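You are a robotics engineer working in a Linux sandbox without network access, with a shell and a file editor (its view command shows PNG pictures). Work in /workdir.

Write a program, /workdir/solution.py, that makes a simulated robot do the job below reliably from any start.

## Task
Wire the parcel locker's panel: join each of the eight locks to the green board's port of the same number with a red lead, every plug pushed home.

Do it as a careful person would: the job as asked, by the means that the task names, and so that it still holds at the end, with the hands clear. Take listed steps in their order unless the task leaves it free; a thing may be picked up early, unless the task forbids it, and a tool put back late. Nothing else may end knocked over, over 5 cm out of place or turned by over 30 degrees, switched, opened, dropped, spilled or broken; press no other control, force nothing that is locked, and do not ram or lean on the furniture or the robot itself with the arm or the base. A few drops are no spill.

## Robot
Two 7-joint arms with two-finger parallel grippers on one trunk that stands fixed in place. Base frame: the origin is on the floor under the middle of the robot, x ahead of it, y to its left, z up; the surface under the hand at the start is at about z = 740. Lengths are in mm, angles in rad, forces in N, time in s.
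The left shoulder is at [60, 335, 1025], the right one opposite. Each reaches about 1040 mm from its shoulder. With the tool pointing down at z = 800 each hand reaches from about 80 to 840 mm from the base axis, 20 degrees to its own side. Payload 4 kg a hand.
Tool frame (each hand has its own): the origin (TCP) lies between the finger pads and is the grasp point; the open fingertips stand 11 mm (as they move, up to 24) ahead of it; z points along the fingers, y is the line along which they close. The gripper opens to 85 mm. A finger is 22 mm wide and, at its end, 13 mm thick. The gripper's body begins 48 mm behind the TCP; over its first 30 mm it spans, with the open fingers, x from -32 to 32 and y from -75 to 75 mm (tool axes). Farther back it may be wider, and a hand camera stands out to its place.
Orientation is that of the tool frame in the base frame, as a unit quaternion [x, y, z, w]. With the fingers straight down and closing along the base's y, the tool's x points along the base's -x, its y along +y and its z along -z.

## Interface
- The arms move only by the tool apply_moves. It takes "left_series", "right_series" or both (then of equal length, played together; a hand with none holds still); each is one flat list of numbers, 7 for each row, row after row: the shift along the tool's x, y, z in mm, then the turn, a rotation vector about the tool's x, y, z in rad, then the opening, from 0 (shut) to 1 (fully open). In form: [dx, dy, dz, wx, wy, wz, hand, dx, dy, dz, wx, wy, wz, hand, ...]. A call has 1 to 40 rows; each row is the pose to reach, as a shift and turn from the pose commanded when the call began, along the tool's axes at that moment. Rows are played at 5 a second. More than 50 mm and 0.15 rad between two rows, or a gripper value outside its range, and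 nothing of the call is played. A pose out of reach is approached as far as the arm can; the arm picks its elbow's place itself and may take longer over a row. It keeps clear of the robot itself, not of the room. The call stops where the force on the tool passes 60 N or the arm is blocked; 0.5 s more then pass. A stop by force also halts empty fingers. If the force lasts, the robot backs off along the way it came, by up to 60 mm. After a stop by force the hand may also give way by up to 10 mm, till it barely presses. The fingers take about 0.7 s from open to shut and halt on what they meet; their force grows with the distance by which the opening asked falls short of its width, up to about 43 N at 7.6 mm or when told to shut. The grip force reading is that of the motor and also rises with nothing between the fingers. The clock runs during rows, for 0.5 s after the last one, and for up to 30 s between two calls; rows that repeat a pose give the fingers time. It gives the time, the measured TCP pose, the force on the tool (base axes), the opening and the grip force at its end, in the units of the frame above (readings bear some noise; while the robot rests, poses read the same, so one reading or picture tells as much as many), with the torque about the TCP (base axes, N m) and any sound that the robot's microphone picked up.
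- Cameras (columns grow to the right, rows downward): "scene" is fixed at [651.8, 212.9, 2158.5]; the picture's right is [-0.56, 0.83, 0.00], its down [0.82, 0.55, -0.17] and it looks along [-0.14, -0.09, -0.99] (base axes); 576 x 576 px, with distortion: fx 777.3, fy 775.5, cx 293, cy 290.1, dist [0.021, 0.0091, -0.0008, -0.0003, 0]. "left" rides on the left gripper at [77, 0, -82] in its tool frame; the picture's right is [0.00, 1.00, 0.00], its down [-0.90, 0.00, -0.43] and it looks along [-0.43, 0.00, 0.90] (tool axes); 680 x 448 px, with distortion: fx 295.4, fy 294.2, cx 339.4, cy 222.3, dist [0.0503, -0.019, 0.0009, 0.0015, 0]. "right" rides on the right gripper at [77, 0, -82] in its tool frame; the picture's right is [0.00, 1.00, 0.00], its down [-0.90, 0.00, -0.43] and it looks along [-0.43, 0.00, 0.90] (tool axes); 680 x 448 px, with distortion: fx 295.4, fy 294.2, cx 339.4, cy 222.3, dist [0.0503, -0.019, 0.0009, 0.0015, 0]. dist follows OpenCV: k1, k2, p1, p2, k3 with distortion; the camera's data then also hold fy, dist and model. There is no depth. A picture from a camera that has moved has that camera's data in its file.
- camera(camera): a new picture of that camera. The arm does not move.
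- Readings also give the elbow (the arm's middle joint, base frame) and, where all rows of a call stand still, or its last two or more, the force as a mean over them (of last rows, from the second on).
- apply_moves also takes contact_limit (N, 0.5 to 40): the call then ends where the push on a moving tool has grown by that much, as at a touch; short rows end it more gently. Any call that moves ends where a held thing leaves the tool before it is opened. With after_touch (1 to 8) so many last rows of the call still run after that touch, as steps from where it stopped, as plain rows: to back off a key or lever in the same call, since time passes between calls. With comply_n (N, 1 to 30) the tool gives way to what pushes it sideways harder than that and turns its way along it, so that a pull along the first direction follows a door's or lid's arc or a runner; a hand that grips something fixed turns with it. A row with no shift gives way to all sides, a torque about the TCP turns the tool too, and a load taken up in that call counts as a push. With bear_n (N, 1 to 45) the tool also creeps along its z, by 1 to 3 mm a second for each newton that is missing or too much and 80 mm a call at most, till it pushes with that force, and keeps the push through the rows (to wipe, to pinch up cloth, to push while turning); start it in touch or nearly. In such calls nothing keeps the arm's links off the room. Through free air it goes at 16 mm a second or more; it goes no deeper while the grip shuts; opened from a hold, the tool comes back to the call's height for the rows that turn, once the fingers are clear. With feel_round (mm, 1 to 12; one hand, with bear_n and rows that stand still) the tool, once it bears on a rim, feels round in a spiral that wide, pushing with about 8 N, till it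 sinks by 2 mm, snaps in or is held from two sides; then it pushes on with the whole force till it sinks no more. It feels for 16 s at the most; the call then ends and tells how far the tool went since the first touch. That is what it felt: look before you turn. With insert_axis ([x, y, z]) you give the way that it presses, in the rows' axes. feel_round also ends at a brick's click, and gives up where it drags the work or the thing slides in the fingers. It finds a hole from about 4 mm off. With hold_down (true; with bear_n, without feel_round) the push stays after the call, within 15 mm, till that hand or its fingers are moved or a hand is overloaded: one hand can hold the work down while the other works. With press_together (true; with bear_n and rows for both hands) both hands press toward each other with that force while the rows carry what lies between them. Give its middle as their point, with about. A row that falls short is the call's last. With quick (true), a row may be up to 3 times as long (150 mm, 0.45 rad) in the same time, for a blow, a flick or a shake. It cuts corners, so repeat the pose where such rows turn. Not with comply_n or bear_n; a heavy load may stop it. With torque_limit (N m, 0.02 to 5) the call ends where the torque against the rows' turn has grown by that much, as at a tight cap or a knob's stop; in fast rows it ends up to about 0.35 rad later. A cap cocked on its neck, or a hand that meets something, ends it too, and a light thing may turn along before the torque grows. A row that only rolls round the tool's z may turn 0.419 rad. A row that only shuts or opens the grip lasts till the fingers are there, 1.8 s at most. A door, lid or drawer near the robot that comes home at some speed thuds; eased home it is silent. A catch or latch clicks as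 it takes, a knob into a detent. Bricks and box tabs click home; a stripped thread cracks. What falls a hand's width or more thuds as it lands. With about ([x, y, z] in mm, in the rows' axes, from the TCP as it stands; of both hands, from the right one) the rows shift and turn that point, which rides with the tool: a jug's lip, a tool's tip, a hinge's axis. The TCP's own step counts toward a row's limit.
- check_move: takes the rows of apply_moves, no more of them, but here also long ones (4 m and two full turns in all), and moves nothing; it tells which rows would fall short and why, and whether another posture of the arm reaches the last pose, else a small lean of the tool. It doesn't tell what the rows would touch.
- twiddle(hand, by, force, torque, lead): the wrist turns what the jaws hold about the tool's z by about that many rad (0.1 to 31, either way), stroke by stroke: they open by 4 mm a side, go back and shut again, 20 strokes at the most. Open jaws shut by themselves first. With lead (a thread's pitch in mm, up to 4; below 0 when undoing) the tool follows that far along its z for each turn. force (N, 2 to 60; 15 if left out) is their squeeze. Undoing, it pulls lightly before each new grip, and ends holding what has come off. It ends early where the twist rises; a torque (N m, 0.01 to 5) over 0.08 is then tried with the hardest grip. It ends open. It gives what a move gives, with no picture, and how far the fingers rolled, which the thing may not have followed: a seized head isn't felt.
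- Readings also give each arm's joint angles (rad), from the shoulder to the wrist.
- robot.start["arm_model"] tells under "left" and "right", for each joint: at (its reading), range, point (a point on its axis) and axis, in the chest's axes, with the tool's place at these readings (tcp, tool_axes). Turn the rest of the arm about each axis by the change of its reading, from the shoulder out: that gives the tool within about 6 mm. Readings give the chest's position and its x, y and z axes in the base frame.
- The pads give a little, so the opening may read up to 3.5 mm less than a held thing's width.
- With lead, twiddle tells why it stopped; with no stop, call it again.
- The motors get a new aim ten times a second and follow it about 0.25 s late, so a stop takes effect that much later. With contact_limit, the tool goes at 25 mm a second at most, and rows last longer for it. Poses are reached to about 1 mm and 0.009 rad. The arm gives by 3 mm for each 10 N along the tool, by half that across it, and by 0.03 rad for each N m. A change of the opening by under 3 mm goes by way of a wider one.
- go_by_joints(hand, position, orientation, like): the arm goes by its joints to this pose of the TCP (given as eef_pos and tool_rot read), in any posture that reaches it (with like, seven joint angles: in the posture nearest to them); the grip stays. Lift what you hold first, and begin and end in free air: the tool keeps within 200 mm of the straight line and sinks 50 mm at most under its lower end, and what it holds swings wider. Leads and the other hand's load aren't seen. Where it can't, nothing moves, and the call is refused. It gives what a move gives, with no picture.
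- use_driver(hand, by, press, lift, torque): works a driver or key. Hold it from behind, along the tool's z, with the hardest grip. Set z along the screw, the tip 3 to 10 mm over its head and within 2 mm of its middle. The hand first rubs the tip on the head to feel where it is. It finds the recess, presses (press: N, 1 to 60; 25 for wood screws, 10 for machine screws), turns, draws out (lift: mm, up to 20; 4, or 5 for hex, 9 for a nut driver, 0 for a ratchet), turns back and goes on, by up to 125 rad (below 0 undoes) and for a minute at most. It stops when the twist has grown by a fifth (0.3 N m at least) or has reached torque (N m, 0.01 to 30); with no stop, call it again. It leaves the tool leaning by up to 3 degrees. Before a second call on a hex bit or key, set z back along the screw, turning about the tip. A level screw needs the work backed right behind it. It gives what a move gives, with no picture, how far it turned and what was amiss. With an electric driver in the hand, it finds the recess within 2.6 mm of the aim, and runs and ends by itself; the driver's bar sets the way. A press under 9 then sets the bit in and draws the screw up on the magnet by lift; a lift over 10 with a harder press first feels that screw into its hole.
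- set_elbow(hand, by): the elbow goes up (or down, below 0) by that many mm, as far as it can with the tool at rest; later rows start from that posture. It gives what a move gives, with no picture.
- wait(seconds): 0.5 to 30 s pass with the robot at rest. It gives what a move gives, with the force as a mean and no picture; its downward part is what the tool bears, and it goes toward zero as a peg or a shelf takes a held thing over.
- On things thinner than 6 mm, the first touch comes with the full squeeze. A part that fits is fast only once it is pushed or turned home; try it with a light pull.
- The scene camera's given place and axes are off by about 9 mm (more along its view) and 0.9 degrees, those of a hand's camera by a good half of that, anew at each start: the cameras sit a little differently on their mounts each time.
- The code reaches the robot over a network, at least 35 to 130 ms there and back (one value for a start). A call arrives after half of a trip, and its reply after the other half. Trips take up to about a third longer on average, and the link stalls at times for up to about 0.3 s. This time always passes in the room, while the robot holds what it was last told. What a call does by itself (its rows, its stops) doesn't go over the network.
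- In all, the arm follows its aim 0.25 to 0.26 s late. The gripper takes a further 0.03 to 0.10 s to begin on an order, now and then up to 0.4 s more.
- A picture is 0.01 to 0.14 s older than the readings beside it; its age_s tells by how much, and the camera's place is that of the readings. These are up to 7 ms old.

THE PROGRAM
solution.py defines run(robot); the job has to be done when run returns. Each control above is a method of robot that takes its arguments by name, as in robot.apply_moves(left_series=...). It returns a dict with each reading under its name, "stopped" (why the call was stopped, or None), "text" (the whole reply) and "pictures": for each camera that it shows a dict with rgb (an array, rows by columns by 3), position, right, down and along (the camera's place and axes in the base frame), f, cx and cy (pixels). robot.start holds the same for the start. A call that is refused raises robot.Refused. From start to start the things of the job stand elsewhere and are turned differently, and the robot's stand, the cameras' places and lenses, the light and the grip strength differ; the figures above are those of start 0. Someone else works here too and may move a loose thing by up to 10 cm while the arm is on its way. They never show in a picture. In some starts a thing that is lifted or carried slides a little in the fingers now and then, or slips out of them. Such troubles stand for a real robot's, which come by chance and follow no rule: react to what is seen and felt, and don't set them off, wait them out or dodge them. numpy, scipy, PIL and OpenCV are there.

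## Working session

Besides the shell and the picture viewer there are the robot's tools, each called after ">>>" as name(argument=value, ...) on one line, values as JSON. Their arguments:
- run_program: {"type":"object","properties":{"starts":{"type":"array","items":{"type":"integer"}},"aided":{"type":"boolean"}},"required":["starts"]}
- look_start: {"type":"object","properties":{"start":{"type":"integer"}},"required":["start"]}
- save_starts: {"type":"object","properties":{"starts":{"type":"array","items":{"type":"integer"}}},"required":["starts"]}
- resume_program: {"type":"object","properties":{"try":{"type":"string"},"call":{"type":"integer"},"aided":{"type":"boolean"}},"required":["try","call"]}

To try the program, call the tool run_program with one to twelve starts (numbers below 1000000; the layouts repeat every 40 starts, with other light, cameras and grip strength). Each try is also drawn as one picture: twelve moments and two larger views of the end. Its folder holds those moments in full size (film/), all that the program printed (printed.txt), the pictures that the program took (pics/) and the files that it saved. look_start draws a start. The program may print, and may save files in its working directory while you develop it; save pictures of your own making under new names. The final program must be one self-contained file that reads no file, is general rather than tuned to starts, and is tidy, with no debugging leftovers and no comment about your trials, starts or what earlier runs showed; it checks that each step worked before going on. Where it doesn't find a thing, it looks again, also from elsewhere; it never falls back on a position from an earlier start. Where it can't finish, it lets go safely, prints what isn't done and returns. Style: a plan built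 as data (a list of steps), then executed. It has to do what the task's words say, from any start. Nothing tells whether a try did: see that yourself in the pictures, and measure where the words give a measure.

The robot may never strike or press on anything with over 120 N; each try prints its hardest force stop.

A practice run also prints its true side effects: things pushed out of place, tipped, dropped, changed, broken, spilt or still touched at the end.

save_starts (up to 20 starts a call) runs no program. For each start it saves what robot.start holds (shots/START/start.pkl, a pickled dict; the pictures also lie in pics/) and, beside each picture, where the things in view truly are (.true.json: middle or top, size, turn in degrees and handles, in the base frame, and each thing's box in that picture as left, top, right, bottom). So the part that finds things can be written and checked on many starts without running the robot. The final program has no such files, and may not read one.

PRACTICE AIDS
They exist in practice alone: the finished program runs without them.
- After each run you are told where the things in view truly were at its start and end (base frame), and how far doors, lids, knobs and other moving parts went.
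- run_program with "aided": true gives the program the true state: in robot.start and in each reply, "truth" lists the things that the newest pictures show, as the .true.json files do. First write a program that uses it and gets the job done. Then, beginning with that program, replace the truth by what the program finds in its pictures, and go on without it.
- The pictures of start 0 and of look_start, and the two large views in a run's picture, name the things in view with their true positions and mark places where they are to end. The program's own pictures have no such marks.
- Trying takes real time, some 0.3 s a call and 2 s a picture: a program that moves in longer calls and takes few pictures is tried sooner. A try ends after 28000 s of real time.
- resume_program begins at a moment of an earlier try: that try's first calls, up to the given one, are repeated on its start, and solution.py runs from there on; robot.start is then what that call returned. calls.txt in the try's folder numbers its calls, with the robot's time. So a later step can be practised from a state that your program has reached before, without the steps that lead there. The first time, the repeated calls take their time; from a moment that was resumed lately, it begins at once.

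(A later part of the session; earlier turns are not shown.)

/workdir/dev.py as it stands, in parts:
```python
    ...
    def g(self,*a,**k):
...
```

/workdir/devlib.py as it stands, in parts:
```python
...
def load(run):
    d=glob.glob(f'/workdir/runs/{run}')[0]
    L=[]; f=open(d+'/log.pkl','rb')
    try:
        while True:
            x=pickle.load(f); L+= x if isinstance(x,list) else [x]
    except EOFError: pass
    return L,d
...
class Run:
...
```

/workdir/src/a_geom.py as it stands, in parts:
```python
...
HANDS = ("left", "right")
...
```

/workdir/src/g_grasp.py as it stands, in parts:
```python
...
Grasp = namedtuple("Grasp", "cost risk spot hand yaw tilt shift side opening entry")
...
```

```bash
cd /workdir && for s in 0 1 2 3 4 5 6 7 8 9 10 22; do echo "== $s: $(grep -c ^SCENE runs/009_start$s/dev.txt) scenes, $(grep -c ^DRAW runs/009_start$s/dev.txt) draws, $(grep -c ^unwind runs/009_start$s/dev.txt) unw, $(grep -c 'pop' runs/009_start$s/dev.txt) pops, $(grep -c '^PRESS' runs/009_start$s/dev.txt) press, $(grep -c '^UNPLUG' runs/009_start$s/dev.txt) unplug; $(tail -1 runs/009_start$s/dev.txt)"; grep ^TROUBLE runs/009_start$s/dev.txt | cut -d' ' -f3- | cut -c1-75 | sort | uniq -c; done; grep -B2 -A3 -m1 "out of reach" runs/009_start1/dev.txt | cut -c1-330
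```

```text
== 0: 60 scenes, 8 draws, 0 unw, 0 pops, 0 press, 0 unplug; END real 3542
      1 a finger landed on something
      1 the fingers did not get the plug alone
     28 the hand did not get over the lead (out of reach)
      1 the plug did not get to the socket (out of reach)
      5 the way down is blocked (out of reach)
      1 the way to the lead is blocked (out of reach)
== 1: 60 scenes, 15 draws, 0 unw, 0 pops, 0 press, 0 unplug; END real 3489
     24 the hand did not get over the lead (out of reach)
      6 the plug did not get to the socket (out of reach)
== 2: 21 scenes, 1 draws, 0 unw, 0 pops, 2 press, 0 unplug; END real 1753
      1 the plug did not snap home
== 3: 20 scenes, 1 draws, 0 unw, 0 pops, 1 press, 0 unplug; END real 1692
      1 the plug is held too high to be put in
== 4: 22 scenes, 0 draws, 1 unw, 0 pops, 3 press, 0 unplug; END real 1778
      1 the plug is held too high to be put in
      1 the plug is not where it was seen
== 5: 60 scenes, 13 draws, 0 unw, 1 pops, 0 press, 0 unplug; END real 3356
      1 a finger landed on something
     31 the hand did not get over the lead (out of reach)
== 6: 57 scenes, 12 draws, 0 unw, 1 pops, 0 press, 0 unplug; END real 3602
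      1 a finger landed on something
      3 another cable lies over the plug
     22 the hand did not get over the lead (out of reach)
      1 the plug is held too high to be put in
== 7: 21 scenes, 2 draws, 0 unw, 0 pops, 1 press, 0 unplug; END real 1834
      1 the fingers did not get the plug alone
== 8: 36 scenes, 4 draws, 1 unw, 3 pops, 2 press, 3 unplug; END real 2898
      2 a finger landed on something
      2 the hand did not get over the lead (out of reach)
      1 the plug did not snap home
      1 the plug is held too high to be put in
== 9: 60 scenes, 7 draws, 0 unw, 1 pops, 0 press, 0 unplug; END real 3438
     28 the hand did not get over the lead (out of reach)
     10 the plug did not get to the socket (out of reach)
== 10: 22 scenes, 4 draws, 0 unw, 1 pops, 0 press, 0 unplug; END real 1858
== 22: 60 scenes, 7 draws, 1 unw, 0 pops, 0 press, 0 unplug; END real 3124
     34 the hand did not get over the lead (out of reach)
      7 the plug did not get to the socket (out of reach)
  plan dt 0.0 out {'p1': np.float64(-0.5), 'l5': np.float64(-0.5), 'p3': np.float64(-0.5)}
TAKE c421 15  [-155.6   23.1    6.5] hd -62 pt 0 cost 0.6 risk 0.0 r yaw -62 tilt 10 sh -5.0 side 0 open 25 
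  c422 t=671.6 r [-108.1  -79.   147.8] e [0. 0. 0.] r [0 0 0] F [-0.1 -0.8 -0.2] o 0.8 0.0 out of reach q [ 0.9  1.4  1.8  1.2 -1.5  1.8 -3.1]
  c422 t=671.6 l [-188.1  369.4  209.5] e [0. 0. 0.] r [0 0 0] F [-0.4  0.4 -0.7] o 85.3 0.1 out of reach q [-0.5  0.6 -0.8  1.5  0.5  1.2  2.8]
   >> ['right hand out of reach, approached as far as the arm can: row 3 (row 3: joint 7 at its end (1 is at the shoulder); short by 16.0 mm and 0.105 rad)']
TROUBLE c422 the hand did not get over the lead (out of reach)
```

```bash
cd /workdir && cat > t7.py <<'E'
exec(open('devlib.py').read())
S=pickle.load(open('shots/1/start.pkl','rb')); M=S['arm_model']
for h in HANDS:
    print(h,{k:np.round(v,2).tolist() for k,v in M[h].items() if k!='joints'})
    for j in M[h]['joints']: print('  ',{k:np.round(v,2).tolist() for k,v in j.items()})
for run,h,ks in (('009_start1','right',range(9,19)),('009_start0','left',range(1,25,2))):
    R=Run(run); T={x['scene']:x for x in R.L if x['kind']=='take'}
    for k in ks:
        s=R.scenes[k]; g=Grasp(*T[k]['grasp']); n=T[k]['next']
        print(k,np.round(R.pics[s['pics'][0]]['reply'][h+'_joint angles'],1),g.hand[0],round(np.degrees(g.yaw)),np.round(R.pics[n]['reply'][h+'_joint angles'],1) if g.hand==h else '')
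E
python3 t7.py | cut -c1-200
```

```text
Traceback (most recent call last):
  File "/workdir/t7.py", line 4, in <module>
    print(h,{k:np.round(v,2).tolist() for k,v in M[h].items() if k!='joints'})
               ~~~~~~~~^^^^^
numpy._core._exceptions._UFuncOutputCastingError: Cannot cast ufunc 'multiply' output from dtype('float64') to dtype('bool') with casting rule 'same_kind'
```

```bash
cd /workdir && wc -l src/*.py dev.py devlib.py && cat src/a_geom.py src/c_arms.py
```

```text
  128 src/a_geom.py
  144 src/b_panel.py
  120 src/c_arms.py
  185 src/d_plugs.py
  124 src/e_cables.py
  129 src/f_scene.py
  219 src/g_grasp.py
  123 src/h_plan.py
  255 src/i_job.py
   69 dev.py
   77 devlib.py
 1573 total
"""Wires the parcel locker's panel: one red lead from each lock to the port of the same number.

Lengths are in mm. Once the panel is found, places are given in the bench frame: its origin lies on the
table under the middle of the socket row, x points into the sockets, y to the left and z up.
"""
from collections import namedtuple
from functools import lru_cache
from itertools import combinations, product

import cv2
import numpy as np
from scipy import fft, ndimage, optimize
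from scipy.spatial import cKDTree
from scipy.spatial.transform import Rotation

HANDS = ("left", "right")
SIDE = {"left": 1.0, "right": -1.0}
X, Y, Z = np.eye(3)
TABLE_Z = 740.0
FULL_OPENING = 85.0

# The panel's face: where the sockets are along y, and their height over the table.
PORT_Y = {n: 119.0 - 34.0 * (n - 1) for n in range(1, 9)}
LOCK_Y = {1: 361.0, 2: 299.0, 3: 237.0, 4: 175.0, 5: -175.0, 6: -237.0, 7: -299.0, 8: -361.0}
SOCKET_Y = {**{("port", n): y for n, y in PORT_Y.items()}, **{("lock", n): y for n, y in LOCK_Y.items()}}
SOCKET_Z = 36.0
RING_RADIUS = 3.7

# A plug, along its axis from its middle: the cable's start, the body's ends and the pin's tip.
TAIL, BODY, TIP = -22.5, 14.0, 23.5
PLUG_RADIUS = 6.0


# ---------------------------------------------------------------- geometry

def unit(v):
    v = np.asarray(v, float)
    return v / np.linalg.norm(v, axis=-1, keepdims=True)


def wrap(angle):
    return (angle + np.pi) % (2 * np.pi) - np.pi


def direction(yaw, pitch=0.0):
    yaw, pitch = np.broadcast_arrays(yaw, pitch)
    return np.stack([np.cos(yaw) * np.cos(pitch), np.sin(yaw) * np.cos(pitch), np.sin(pitch)], -1)


def tool_axes(yaw, tilt):
    """Fingers down and leaning by `tilt` towards the heading `yaw`, with the camera behind them."""
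    return Rotation.from_euler("ZY", [yaw, -tilt]).as_matrix() @ np.diag([-1.0, 1.0, -1.0])


def box_corners(*spans):
    return np.stack(np.meshgrid(*spans), -1).reshape(-1, 3)


class Frame:
    """An upright frame, by its origin and yaw in the base frame."""

    def __init__(self, x=0.0, y=0.0, z=0.0, yaw=0.0):
        self.values = np.array([x, y, z, yaw], float)
        self.origin, self.yaw = self.values[:3], float(yaw)
        self.axes = Rotation.from_euler("z", yaw).as_matrix()

    def to_base(self, x, y, z):
        return self.origin + np.stack(np.broadcast_arrays(x, y, z), -1) @ self.axes.T

    def shifted(self, x, y, yaw=0.0):
        return Frame(*self.to_base(x, y, 0.0), self.yaw + yaw)

    def local(self, position, axes):
        return (np.asarray(position, float) - self.origin) @ self.axes, self.axes.T @ axes


class View:
    """An undistorted picture with its camera; `mount` corrects the camera's turn and place in its own axes."""

    def __init__(self, picture, mount=np.zeros(6), frame=Frame()):
        self.matrix = np.array([[picture["f"], 0, picture["cx"]],
                                [0, picture.get("fy", picture["f"]), picture["cy"]], [0, 0, 1]], float)
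        raw = np.ascontiguousarray(picture["rgb"]).astype(np.float32)
        height, width = raw.shape[:2]
        x, y = cv2.initUndistortRectifyMap(self.matrix, np.array(picture.get("dist", np.zeros(5)), float), None,
                                           self.matrix, (width, height), cv2.CV_32FC1)
        self.rgb = np.maximum(cv2.remap(raw, x, y, cv2.INTER_CUBIC, borderMode=cv2.BORDER_REPLICATE), 0)
        self.clear = ((x > 1) & (x < width - 2) & (y > 1) & (y < height - 2)).astype(np.float32)
        u, _, vt = np.linalg.svd(np.array([picture["right"], picture["down"], picture["along"]], float).T)
        self.given = frame.local(picture["position"], u @ vt)
        self.set_mount(mount)

    def set_mount(self, mount):
        position, axes = self.given
        self.position, self.axes = position + axes @ mount[3:], axes @ Rotation.from_rotvec(mount[:3]).as_matrix()

    def project(self, points):
        c = (np.asarray(points, float) - self.position) @ (self.axes @ self.matrix.T)
        return np.clip(c[..., :2] / np.maximum(c[..., 2:], 1e-3), -3000, 3000)

    def sample(self, points, image, cubic=False):
        """An image's values at a two-dimensional array of points; zero outside it."""
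        pixels = self.project(points).astype(np.float32)
        return cv2.remap(image, pixels, None, cv2.INTER_CUBIC if cubic else cv2.INTER_LINEAR)

    def level(self, image, xs, ys, z):
        """An image as it falls on an even grid at the height z, rows along x and columns along y."""
        grid = np.array([[0, xs[1] - xs[0], xs[0]], [ys[1] - ys[0], 0, ys[0]], [0, 0, z]], float)
        grid[:, 2] -= self.position
        return cv2.warpPerspective(image, self.matrix @ self.axes.T @ grid, (len(ys), len(xs)),
                                   flags=cv2.INTER_LINEAR | cv2.WARP_INVERSE_MAP)

    def hide(self, corners):
        """Marks what a convex thing with these corners covers as not seen."""
        cv2.fillConvexPoly(self.clear, cv2.convexHull(self.project(corners).round().astype(np.int32)), 0)

    def hide_fingers(self, position, axes, opening):
        half, tip = opening / 2, finger_length(opening)
        for side in (-1, 1):
            for spans in (((-12, 12), (half - 1.5, half + 11), (tip - 42, tip + 0.5)),
                          ((-20, 20), (half - 3, half + 34), (-62, tip - 42))):
                self.hide(position + (box_corners(*spans) * [1, side, 1]) @ axes.T)
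        self.hide(position + box_corners((-32, 32), (-75, 75), (-62, -55)) @ axes.T)


def finger_length(opening):
    """How far the fingertips stand ahead of the grasp point."""
    return float(np.interp(opening, [0, 13, 30, 50, 70, 85], [24.3, 24.3, 23.3, 21.0, 16.3, 11.0]))


# ---------------------------------------------------------------- moving

SHOULDER = np.array([60.0, 335.0, 1025.0])
UPPER_ARM, FOREARM, WRIST_TO_TCP = 421.0, 314.0, 310.0


class Arms:
    """Absolute moves of both hands, in `frame`, on top of the robot's relative rows."""

    def __init__(self, robot):
        self.robot, self.reply = robot, robot.start
        self.frame = Frame()
        self.heard = ""
        self.commanded = {hand: self.reading(hand) for hand in HANDS}
        self.grip = {hand: min(self.opening(hand), FULL_OPENING) for hand in HANDS}
        self.mount = {hand: np.zeros(6) for hand in HANDS}
        self.lens = {hand: (robot.start["pictures"][hand]["position"] - position) @ axes
                     for hand, (position, axes) in self.commanded.items()}

    def reading(self, hand):
        return (np.array(self.reply[hand + "_eef_pos"], float),
                Rotation.from_quat(self.reply[hand + "_tool_rot"]).as_matrix())

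    def pose(self, hand):
        return self.frame.local(*self.reading(hand))

    def aim(self, hand):
        return self.frame.local(*self.commanded[hand])

    def opening(self, hand):
        return float(self.reply[hand + "_opening"])

    def force(self, hand):
        return np.array(self.reply[hand + "_wrist_force"], float) @ self.frame.axes

    def listen(self, reply):
        self.heard += " " + str(reply.get("heard") or "")
        return reply

    def look(self, hand, frame=None):
        frame = frame or self.frame
        view = View(self.listen(self.robot.camera(camera=hand))["pictures"][hand], self.mount[hand], frame)
        view.hide_fingers(*frame.local(*self.reading(hand)), self.opening(hand))
        return view

    def eye(self, hand, x, y, z, yaw=0.0, tilt=0.0):
        """The waypoint that puts the open hand's camera at a place; the angles are in degrees."""
        axes = tool_axes(np.radians(yaw), np.radians(tilt))
        return np.array([x, y, z], float) - axes @ self.lens[hand], axes, FULL_OPENING

    def strain(self, hand, position, axes):
        """Zero for an easy pose; grows as the arm nears its full stretch or its wrist straightens."""
        tool = self.frame.axes @ axes[:, 2]
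        span = self.frame.to_base(*position) - WRIST_TO_TCP * tool - SHOULDER * [1, SIDE[hand], 1]
        length = np.linalg.norm(span)
        bend = np.arccos(np.clip((length ** 2 + FOREARM ** 2 - UPPER_ARM ** 2) / (2 * length * FOREARM), -1, 1))
        forearm = direction(np.arctan2(span[1], span[0]), np.arcsin(span[2] / length) - bend)
        wrist = np.arccos(np.clip(forearm @ tool, -1, 1)) * (1 if tool[:2] @ unit(span[:2]) < np.hypot(*forearm[:2]) else -1)
        return max(0.0, (length - 690) / 15) ** 2 + max(0.0, (0.35 - wrist) / 0.1) ** 2

    def samples(self, hand, waypoints, step):
        """Poses and openings, one a row, through waypoints (position, axes, opening); None keeps a value."""
        (position, axes), grip = self.commanded[hand], self.grip[hand]
        out = []
        for to_position, to_axes, to_grip in waypoints:
            to_position = position if to_position is None else self.frame.to_base(*to_position)
            to_axes = axes if to_axes is None else self.frame.axes @ to_axes
            grip = grip if to_grip is None else to_grip
            turn = Rotation.from_matrix(axes.T @ to_axes).as_rotvec()
            count = int(np.ceil(max(np.linalg.norm(to_position - position) / step,
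                                    np.linalg.norm(turn) / min(0.13, step / 200), 1e-3)))
            for k in np.arange(1, count + 1) / count:
                out.append((position + k * (to_position - position),
                            axes @ Rotation.from_rotvec(k * turn).as_matrix(), grip))
            position, axes = to_position, to_axes
        return out

    def move(self, paths, step=45.0, **options):
        """Plays {hand: waypoints}; returns why the robot stopped early, or None."""
        samples = {hand: self.samples(hand, waypoints, step) for hand, waypoints in paths.items()}
        length = max(len(s) for s in samples.values())
        samples = {hand: s + s[-1:] * (length - len(s)) for hand, s in samples.items()}
        for first in range(0, length, 40):
            series = {}
            for hand, poses in samples.items():
                position, axes = self.commanded[hand]
                rows = [[*axes.T @ (p - position), *Rotation.from_matrix(axes.T @ a).as_rotvec(), g / FULL_OPENING]
                        for p, a, g in poses[first:first + 40]]
                series[hand + "_series"] = [float(x) for x in np.ravel(rows)]
            self.reply = self.listen(self.robot.apply_moves(**series, **options))
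            stopped = self.reply["stopped"] or ("out of reach" if "out of reach" in self.reply["text"] else None)
            for hand, poses in samples.items():
                position, axes, self.grip[hand] = poses[first:first + 40][-1]
                at, turned = self.reading(hand)
                if np.linalg.norm(at - position) > 15 or Rotation.from_matrix(axes.T @ turned).magnitude() > 0.08:
                    stopped = stopped or "fell short"
                self.commanded[hand] = (position, axes)
            if stopped:
                self.commanded.update({hand: self.reading(hand) for hand in samples})
                return stopped
        return None

    def unwind(self, hand, waypoint):
        """Goes to a waypoint in free air by the joints, into the posture with the elbow up and the wrist unflipped."""
        position, axes, _ = waypoint
        like = np.array([-0.1, 0.6, -0.4, 1.6, 0.3, 1.0, 2.5])
        try:
            self.reply = self.listen(self.robot.go_by_joints(
                hand=hand, position=self.frame.to_base(*position).tolist(),
                orientation=Rotation.from_matrix(self.frame.axes @ axes).as_quat().tolist(), like=like.tolist()))
        except self.robot.Refused:
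            return False
        self.commanded[hand] = self.reading(hand)
        return True

    def twisted(self, hand):
        joints = self.reply[hand + "_joint angles"]
        return joints[1] < -0.1 or joints[5] < 0.05 or abs(joints[0]) > 1.7 or abs(joints[4]) > 2.0
```

```bash
cd /workdir && cat src/i_job.py
```

```text
# ---------------------------------------------------------------- the job

# Camera places (x, y, z, yaw, tilt) of the left hand; the right hand's are mirrored.
SEARCH_VIEWS = [(330, 230, 1200, 0, 15), (420, 300, 1260, -15, 5)]
CALIBRATION_VIEWS = [(-190, 220, 200, 0, 18), (-125, 130, 200, 40, 10), (-140, 290, 200, -30, 10), (-110, 250, 215, 0, -3)]
# Camera places (x, left y, right y, z, tilt) of both hands, and how they are shifted for further looks.
SURVEY_VIEWS = [(-300, 330, -110, 300, -3), (-300, 110, -330, 300, -3), (-172, 110, -330, 230, 0), (-172, 330, -110, 230, 0)]
SURVEY_SHIFTS = [(0, 0, 0), (35, 45, -15), (-45, -45, 10), (60, -25, 50)]
CARRY_Z, HOVER_Z, CLEAR_Z = 62.0, 70.0, 125.0
MOST_ROUNDS = 60


class Trouble(Exception):
    """A step did not work; the message says what was noticed."""


class Job:
    """The steps that a plan can name."""

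    def __init__(self, robot):
        self.arms = Arms(robot)
        self.scene, self.filled = None, set()
        self.failures, self.pressed = [], []
        self.index = self.grasp = self.held = None
        self.shut = self.firm = False

    def execute(self, steps):
        for name, *arguments in steps:
            getattr(self, name)(*arguments)

    def go(self, waypoints, trouble, **options):
        stopped = self.arms.move({self.grasp.hand: waypoints}, **options)
        if stopped:
            raise Trouble(f"{trouble} ({stopped})")

    # -- looking

    def visit(self, place):
        """Takes both cameras to mirrored places and returns their pictures in the base frame."""
        arms, (x, y, z, yaw, tilt) = self.arms, place
        arms.move({hand: [arms.eye(hand, x, SIDE[hand] * y, z, SIDE[hand] * yaw, tilt)] for hand in HANDS})
        return [(hand, arms.look(hand, Frame())) for hand in HANDS]

    def straighten(self):
        for hand in HANDS:
            if self.arms.twisted(hand):
                self.arms.move({hand: [(self.arms.aim(hand)[0] + 80 * Z * (self.arms.aim(hand)[0][2] < 180), None, None)]})
                self.arms.unwind(hand, self.arms.eye(hand, -250, SIDE[hand] * 260, 380))

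    def find_bench(self):
        arms = self.arms
        for place in [None] + SEARCH_VIEWS:
            arms.frame = Frame()
            panel, score = find_panel([view for _, view in self.visit(place)] if place else
                                      [View(arms.robot.start["pictures"][hand]) for hand in HANDS])
            if score > 0.45:
                arms.frame = panel
                self.straighten()
                found = calibrate([shot for place in CALIBRATION_VIEWS for shot in self.visit(place)], panel)
                if found:
                    arms.frame, arms.mount = found
                    return
        raise Trouble("the panel was not found")

    def survey(self, attempt=0):
        arms, views = self.arms, []
        dx, dy, dz = SURVEY_SHIFTS[attempt]
        self.straighten()
        for x, left, right, z, tilt in SURVEY_VIEWS:
            arms.move({hand: [arms.eye(hand, x + dx, y + dy, z + dz, 0, tilt)] for hand, y in zip(HANDS, (left, right))})
            views += [add_shades(arms.look(hand)) for hand in HANDS]
        self.scene = Scene(views + (self.scene.views[:len(views)] if attempt else []), self.filled, self.scene)
        self.filled = set(self.scene.filled)

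    # -- taking hold

    def approach(self, index, grasp):
        """Brings the shut fingers over the spot, and the other hand out of the way."""
        self.index, self.grasp = index, grasp
        arms, hand, other = self.arms, grasp.hand, HANDS[grasp.hand == "left"]
        above, axes = grasp_pose(grasp, max(HOVER_Z, skim_of(grasp.spot) + 25))
        between = (arms.aim(hand)[0] + above) / 2 * [1, 1, 0] + 150 * Z
        stopped = arms.move({hand: [(between, tool_axes(grasp.yaw / 2, grasp.tilt / 2), 2.0), (above, axes, None)],
                             other: [arms.eye(other, -260, SIDE[other] * 370, 290)]})
        if stopped:
            raise Trouble(f"the hand did not get over the lead ({stopped})")

    def take_aim(self):
        """Checks from close by that the plug is still there, and finds its pose more exactly."""
        plug, close = self.scene.ends[self.index].plug, add_shades(self.arms.look(self.grasp.hand))
        seen = fit_plug([close], plug, hold=(0, 0, 200, 0, 200))
        if plug_score([close], seen) < 0.4 or np.linalg.norm(seen.middle - plug.middle) > 5:
            raise Trouble("the plug is not where it was seen")
        plug = fit_plug(showing(self.scene.views, plug.middle) + [close, close], plug)
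        self.grasp = self.grasp._replace(spot=Spot(*plug, PLUG_RADIUS))

    def grip(self):
        """Combs in to the spot, feels for the table beside it and shuts the fingers."""
        arms, grasp, hand, spot = self.arms, self.grasp, self.grasp.hand, self.grasp.spot
        sag = (arms.aim(hand)[0] - arms.pose(hand)[0]) * [0.5, 0.5, 0]
        position, axes = grasp_pose(grasp)
        skim = grasp_pose(grasp, skim_of(spot))[0] + sag
        above = (skim + grasp.entry) * [1, 1, 0] + arms.aim(hand)[0] * Z
        self.go([(above, axes, None), (skim + grasp.entry + 8 * Z, None, None)], "the way down is blocked", step=25)
        self.go([(skim + grasp.entry, None, None), (skim, None, None)] + [(None, None, grasp.opening)] * 2,
                "the way to the lead is blocked", step=10)
        arms.move({hand: [(position + sag - 5 * lying(spot) * Z, None, None)]}, step=4, contact_limit=5)
        short = arms.pose(hand)[0][2] - position[2]
        if short > 7:
            raise Trouble("a finger landed on something")
        self.shut, self.firm = True, short < 1.8
        arms.move({hand: [(None, None, 0.0)] * 3})
        if spot.radius == PLUG_RADIUS:
            if abs(arms.opening(hand) - PLUG_WIDTH) > 1.5:
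                raise Trouble("the fingers did not get the plug alone")
            position, axes = arms.pose(hand)
            middle = spot.middle + Z * (PLUG_RADIUS - spot.middle[2]) * lying(spot)
            along = direction(grasp.yaw, pitch_of(spot) + 0.02 * (not lying(spot) and self.scene.ends[self.index].socket is None))
            self.held = Plug((middle - position) @ axes * [1, 0, 1], unit(along @ axes * [1, 0, 1]))

    def slide_out(self):
        """Leaves by the way that the fingers came, from under the hanging cables."""
        start = self.arms.aim(self.grasp.hand)[0] + 6 * Z
        if self.grasp.entry.any():
            self.go([(start, None, None), (start + self.grasp.entry, None, None)], "the lead is caught", step=10)

    def lift(self):
        """Raises the plug over the other leads and checks that none of them has come up with it."""
        arms, hand = self.arms, self.grasp.hand
        start, axes = arms.aim(hand)
        raised = start + Z * max(0.0, CARRY_Z - (start + axes @ self.held.middle)[2])
        self.go([(start + 12 * Z, None, None), (raised + X * min(0.0, -60 - start[0]), None, None)],
                "the plug could not be lifted", step=20)
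        position, axes = arms.pose(hand)
        if crossed(arms.look(hand), Plug(position + axes @ self.held.middle, axes @ self.held.axis)):
            arms.move({hand: [(raised, None, None), (start + 25 * Z, None, None)]}, step=25)
            arms.move({hand: [(start - 8 * Z, None, None)]}, step=5, contact_limit=5)
            self.failures.append(start + axes @ self.held.middle)
            self.held = None
            raise Trouble("another cable lies over the plug")
        if not self.firm:
            raise Trouble("the plug is held too high to be put in")

    # -- working with the lead

    def insert(self, socket):
        arms, hand = self.arms, self.grasp.hand
        axes = tool_axes(0.0, np.arcsin(self.held.axis[2]))
        tip = self.held.middle + TIP * self.held.axis

        def at(x, z=SOCKET_Z):
            return np.array([x, SOCKET_Y[socket], z]) - axes @ tip

        self.go([(at(-25, CARRY_Z), axes, None), (at(-12), None, None), (at(-4), None, None)],
                "the plug did not get to the socket", step=25)
        position, turned = arms.pose(hand)
        error = (position + turned @ tip - at(0) - axes @ tip) * [0, 1, 1]
        self.go([(at(-3) - error, None, None)], "the plug did not get to the socket")
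        arms.heard = ""
        self.filled.add(socket)
        arms.move({hand: [(at(26) - error, None, None)]}, step=2, contact_limit=18)
        if "snap" not in arms.heard:
            self.go([(at(-20) - error, axes, None)], "the plug did not come out again", step=10)
            self.filled.remove(socket)
            raise Trouble("the plug did not snap home")
        arms.move({hand: [(arms.pose(hand)[0] - 0.5 * X, axes, None)]})
        self.scene.ends[self.index] = End(seated(socket), socket)

    def press(self, socket):
        arms, hand = self.arms, self.grasp.hand
        self.pressed.append(socket)
        arms.move({hand: [(arms.aim(hand)[0] + 25 * X, None, None)]}, step=2, contact_limit=18)
        arms.move({hand: [(arms.pose(hand)[0] - 0.5 * X, None, None)]})

    def unplug(self, socket):
        self.go([(self.arms.aim(self.grasp.hand)[0] - 35 * X, None, None)], "the plug did not come out", step=4)
        self.filled.remove(socket)

    def draw(self, way, plug):
        """Draws the pinched cable over the table, and its plug after it."""
        arms, hand = self.arms, self.grasp.hand
        start = arms.aim(hand)[0] * [1, 1, 0] + grasp_pose(self.grasp, skim_of(self.grasp.spot))[0] * Z
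        arms.move({hand: [(start, None, None), (start + way, None, None)]}, step=5, contact_limit=6)
        self.failures.append(self.grasp.spot.middle)
        self.scene.ends[self.index] = End(plug, None)

    def lay_down(self):
        """Lays the held plug on a free part of the table."""
        arms, hand = self.arms, self.grasp.hand
        start, axes = arms.aim(hand)
        offset, axis = axes @ self.held.middle, axes @ self.held.axis
        berth = free_berth(self.scene, self.index, start + offset, heading_of(Plug(None, axis)))
        level = Z * max(start[2], CARRY_Z - offset[2])
        arms.move({hand: [(start * [1, 1, 0] + level, None, None), ((berth - offset) * [1, 1, 0] + level, None, None),
                          (berth - offset + 20 * Z, None, None)]}, step=25)
        arms.move({hand: [(arms.aim(hand)[0] * [1, 1, 0] + (berth - offset - 3 * Z) * Z, None, None)]}, step=5, contact_limit=5)
        self.scene.ends[self.index] = End(Plug(berth, axis), None)
        self.let_go()

    def let_go(self):
        """Opens the fingers just enough and goes straight up."""
        arms, hand = self.arms, self.grasp.hand
        opening = max(22.0, arms.opening(hand) + 9 * self.shut)
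        position = arms.aim(hand)[0]
        self.shut, self.held = False, None
        arms.move({hand: [(None, None, min(opening, FULL_OPENING))] * 3
                   + [(position + Z * max(0.0, CLEAR_Z - position[2]), None, None)]}, step=30)

    def recover(self):
        self.failures.append(self.grasp.spot.middle)
        if self.held and self.arms.opening(self.grasp.hand) > PLUG_WIDTH - 4:
            self.lay_down()
        else:
            self.let_go()

    # -- the whole job

    def undone(self):
        if self.scene is None:
            return list(LOCK_Y)
        return [n for n in LOCK_Y if not self.scene.wired(n)]

    def wire(self):
        """Plans and executes one plug's steps at a time, with a new survey after each, till all locks are wired."""
        attempt = 0
        for _ in range(MOST_ROUNDS):
            self.survey(attempt)
            steps = Planner(self.arms, self.scene, self.failures, self.pressed).steps()
            if steps:
                attempt = 0
                try:
                    self.execute(steps)
                except Trouble:
                    self.recover()
            elif self.undone() and attempt + 1 < len(SURVEY_SHIFTS):
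                attempt += 1
            else:
                return

    def park(self):
        self.arms.move({hand: [self.arms.eye(hand, -280, SIDE[hand] * 280, 340)] for hand in HANDS})


PLAN = [("find_bench",), ("wire",), ("park",)]


def run(robot):
    job = Job(robot)
    try:
        job.execute(PLAN)
    except Trouble as trouble:
        print(f"Stopped: {trouble}.")
    print(f"Not wired: locks {job.undone()}." if job.undone() else "All eight locks are wired.")
```

```bash
cd /workdir && python3 -c "
import pickle,pprint
s=pickle.load(open('shots/0/start.pkl','rb'))
print(s.keys())
pprint.pprint(s['arm_model'],width=200,compact=True)
"
```

```text
dict_keys(['stopped', 'text', 'time', 'left_eef_pos', 'left_tool_rot', 'left_wrist_force', 'left_moment', 'left_opening', 'left_grasp_force', 'left_joint angles', 'left_elbow', 'right_eef_pos', 'right_tool_rot', 'right_wrist_force', 'right_moment', 'right_opening', 'right_grasp_force', 'right_joint angles', 'right_elbow', 'chest position', 'chest axes', 'pictures', 'arm_model'])
{'left': {'at': [0.02042, 0.09948, -0.28711, 1.31895, 0.02845, 1.72718, 2.83983],
          'axis': [[0.0, 0.0, -1.0], [0.0204, 0.9998, 0.0], [0.0993, -0.002, 0.9951], [0.3013, 0.9531, -0.0281], [0.9432, -0.2936, 0.1558], [0.2972, 0.9548, 0.0], [0.0, 0.0, -1.0]],
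          'point': [[60.0, 330.0, -128.4], [60.1, 335.4, 0.0], [81.1, 341.3, 209.3], [100.1, 334.8, 418.9], [294.8, 267.5, 451.5], [394.6, 236.3, 468.0], [394.6, 236.1, 300.5]],
          'range': [[-3.05433, 3.05433], [-2.19911, 2.19911], [-3.05433, 3.05433], [0.03491, 2.53073], [-3.05433, 3.05433], [-2.04204, 2.04204], [-3.05433, 3.05433]],
          'slides': [False, False, False, False, False, False, False],
          'tcp': [394.6, 236.1, 158.5],
          'tool_axes': [[-1.0, -0.0001, 0.0], [-0.0001, 1.0, 0.0], [0.0, 0.0, -1.0]]},
 'right': {'at': [0.23614, 0.36652, -0.42429, 1.38771, 0.14975, 1.41913, 2.4836],
           'axis': [[0.0, 0.0, 1.0], [-0.2339, 0.9722, 0.0], [-0.3484, -0.0838, -0.9336], [-0.5869, 0.7961, 0.1475], [-0.7821, -0.6046, 0.151], [-0.6116, 0.7912, 0.0], [-0.0001, 0.0, 1.0]],
           'point': [[60.0, -330.0, -128.4], [61.3, -335.2, 0.0], [136.0, -323.8, 196.4], [205.6, -301.1, 393.8], [364.9, -170.0, 363.2], [447.6, -105.8, 347.2], [447.5, -105.7, 179.8]],
           'range': [[-3.05433, 3.05433], [-2.19911, 2.19911], [-3.05433, 3.05433], [0.03491, 2.53073], [-3.05433, 3.05433], [-2.04204, 2.04204], [-3.05433, 3.05433]],
           'slides': [False, False, False, False, False, False, False],
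           'tcp': [447.5, -105.7, 37.7],
           'tool_axes': [[-1.0, 0.0, -0.0001], [0.0, 1.0, 0.0001], [0.0001, 0.0, -1.0]]}}
```

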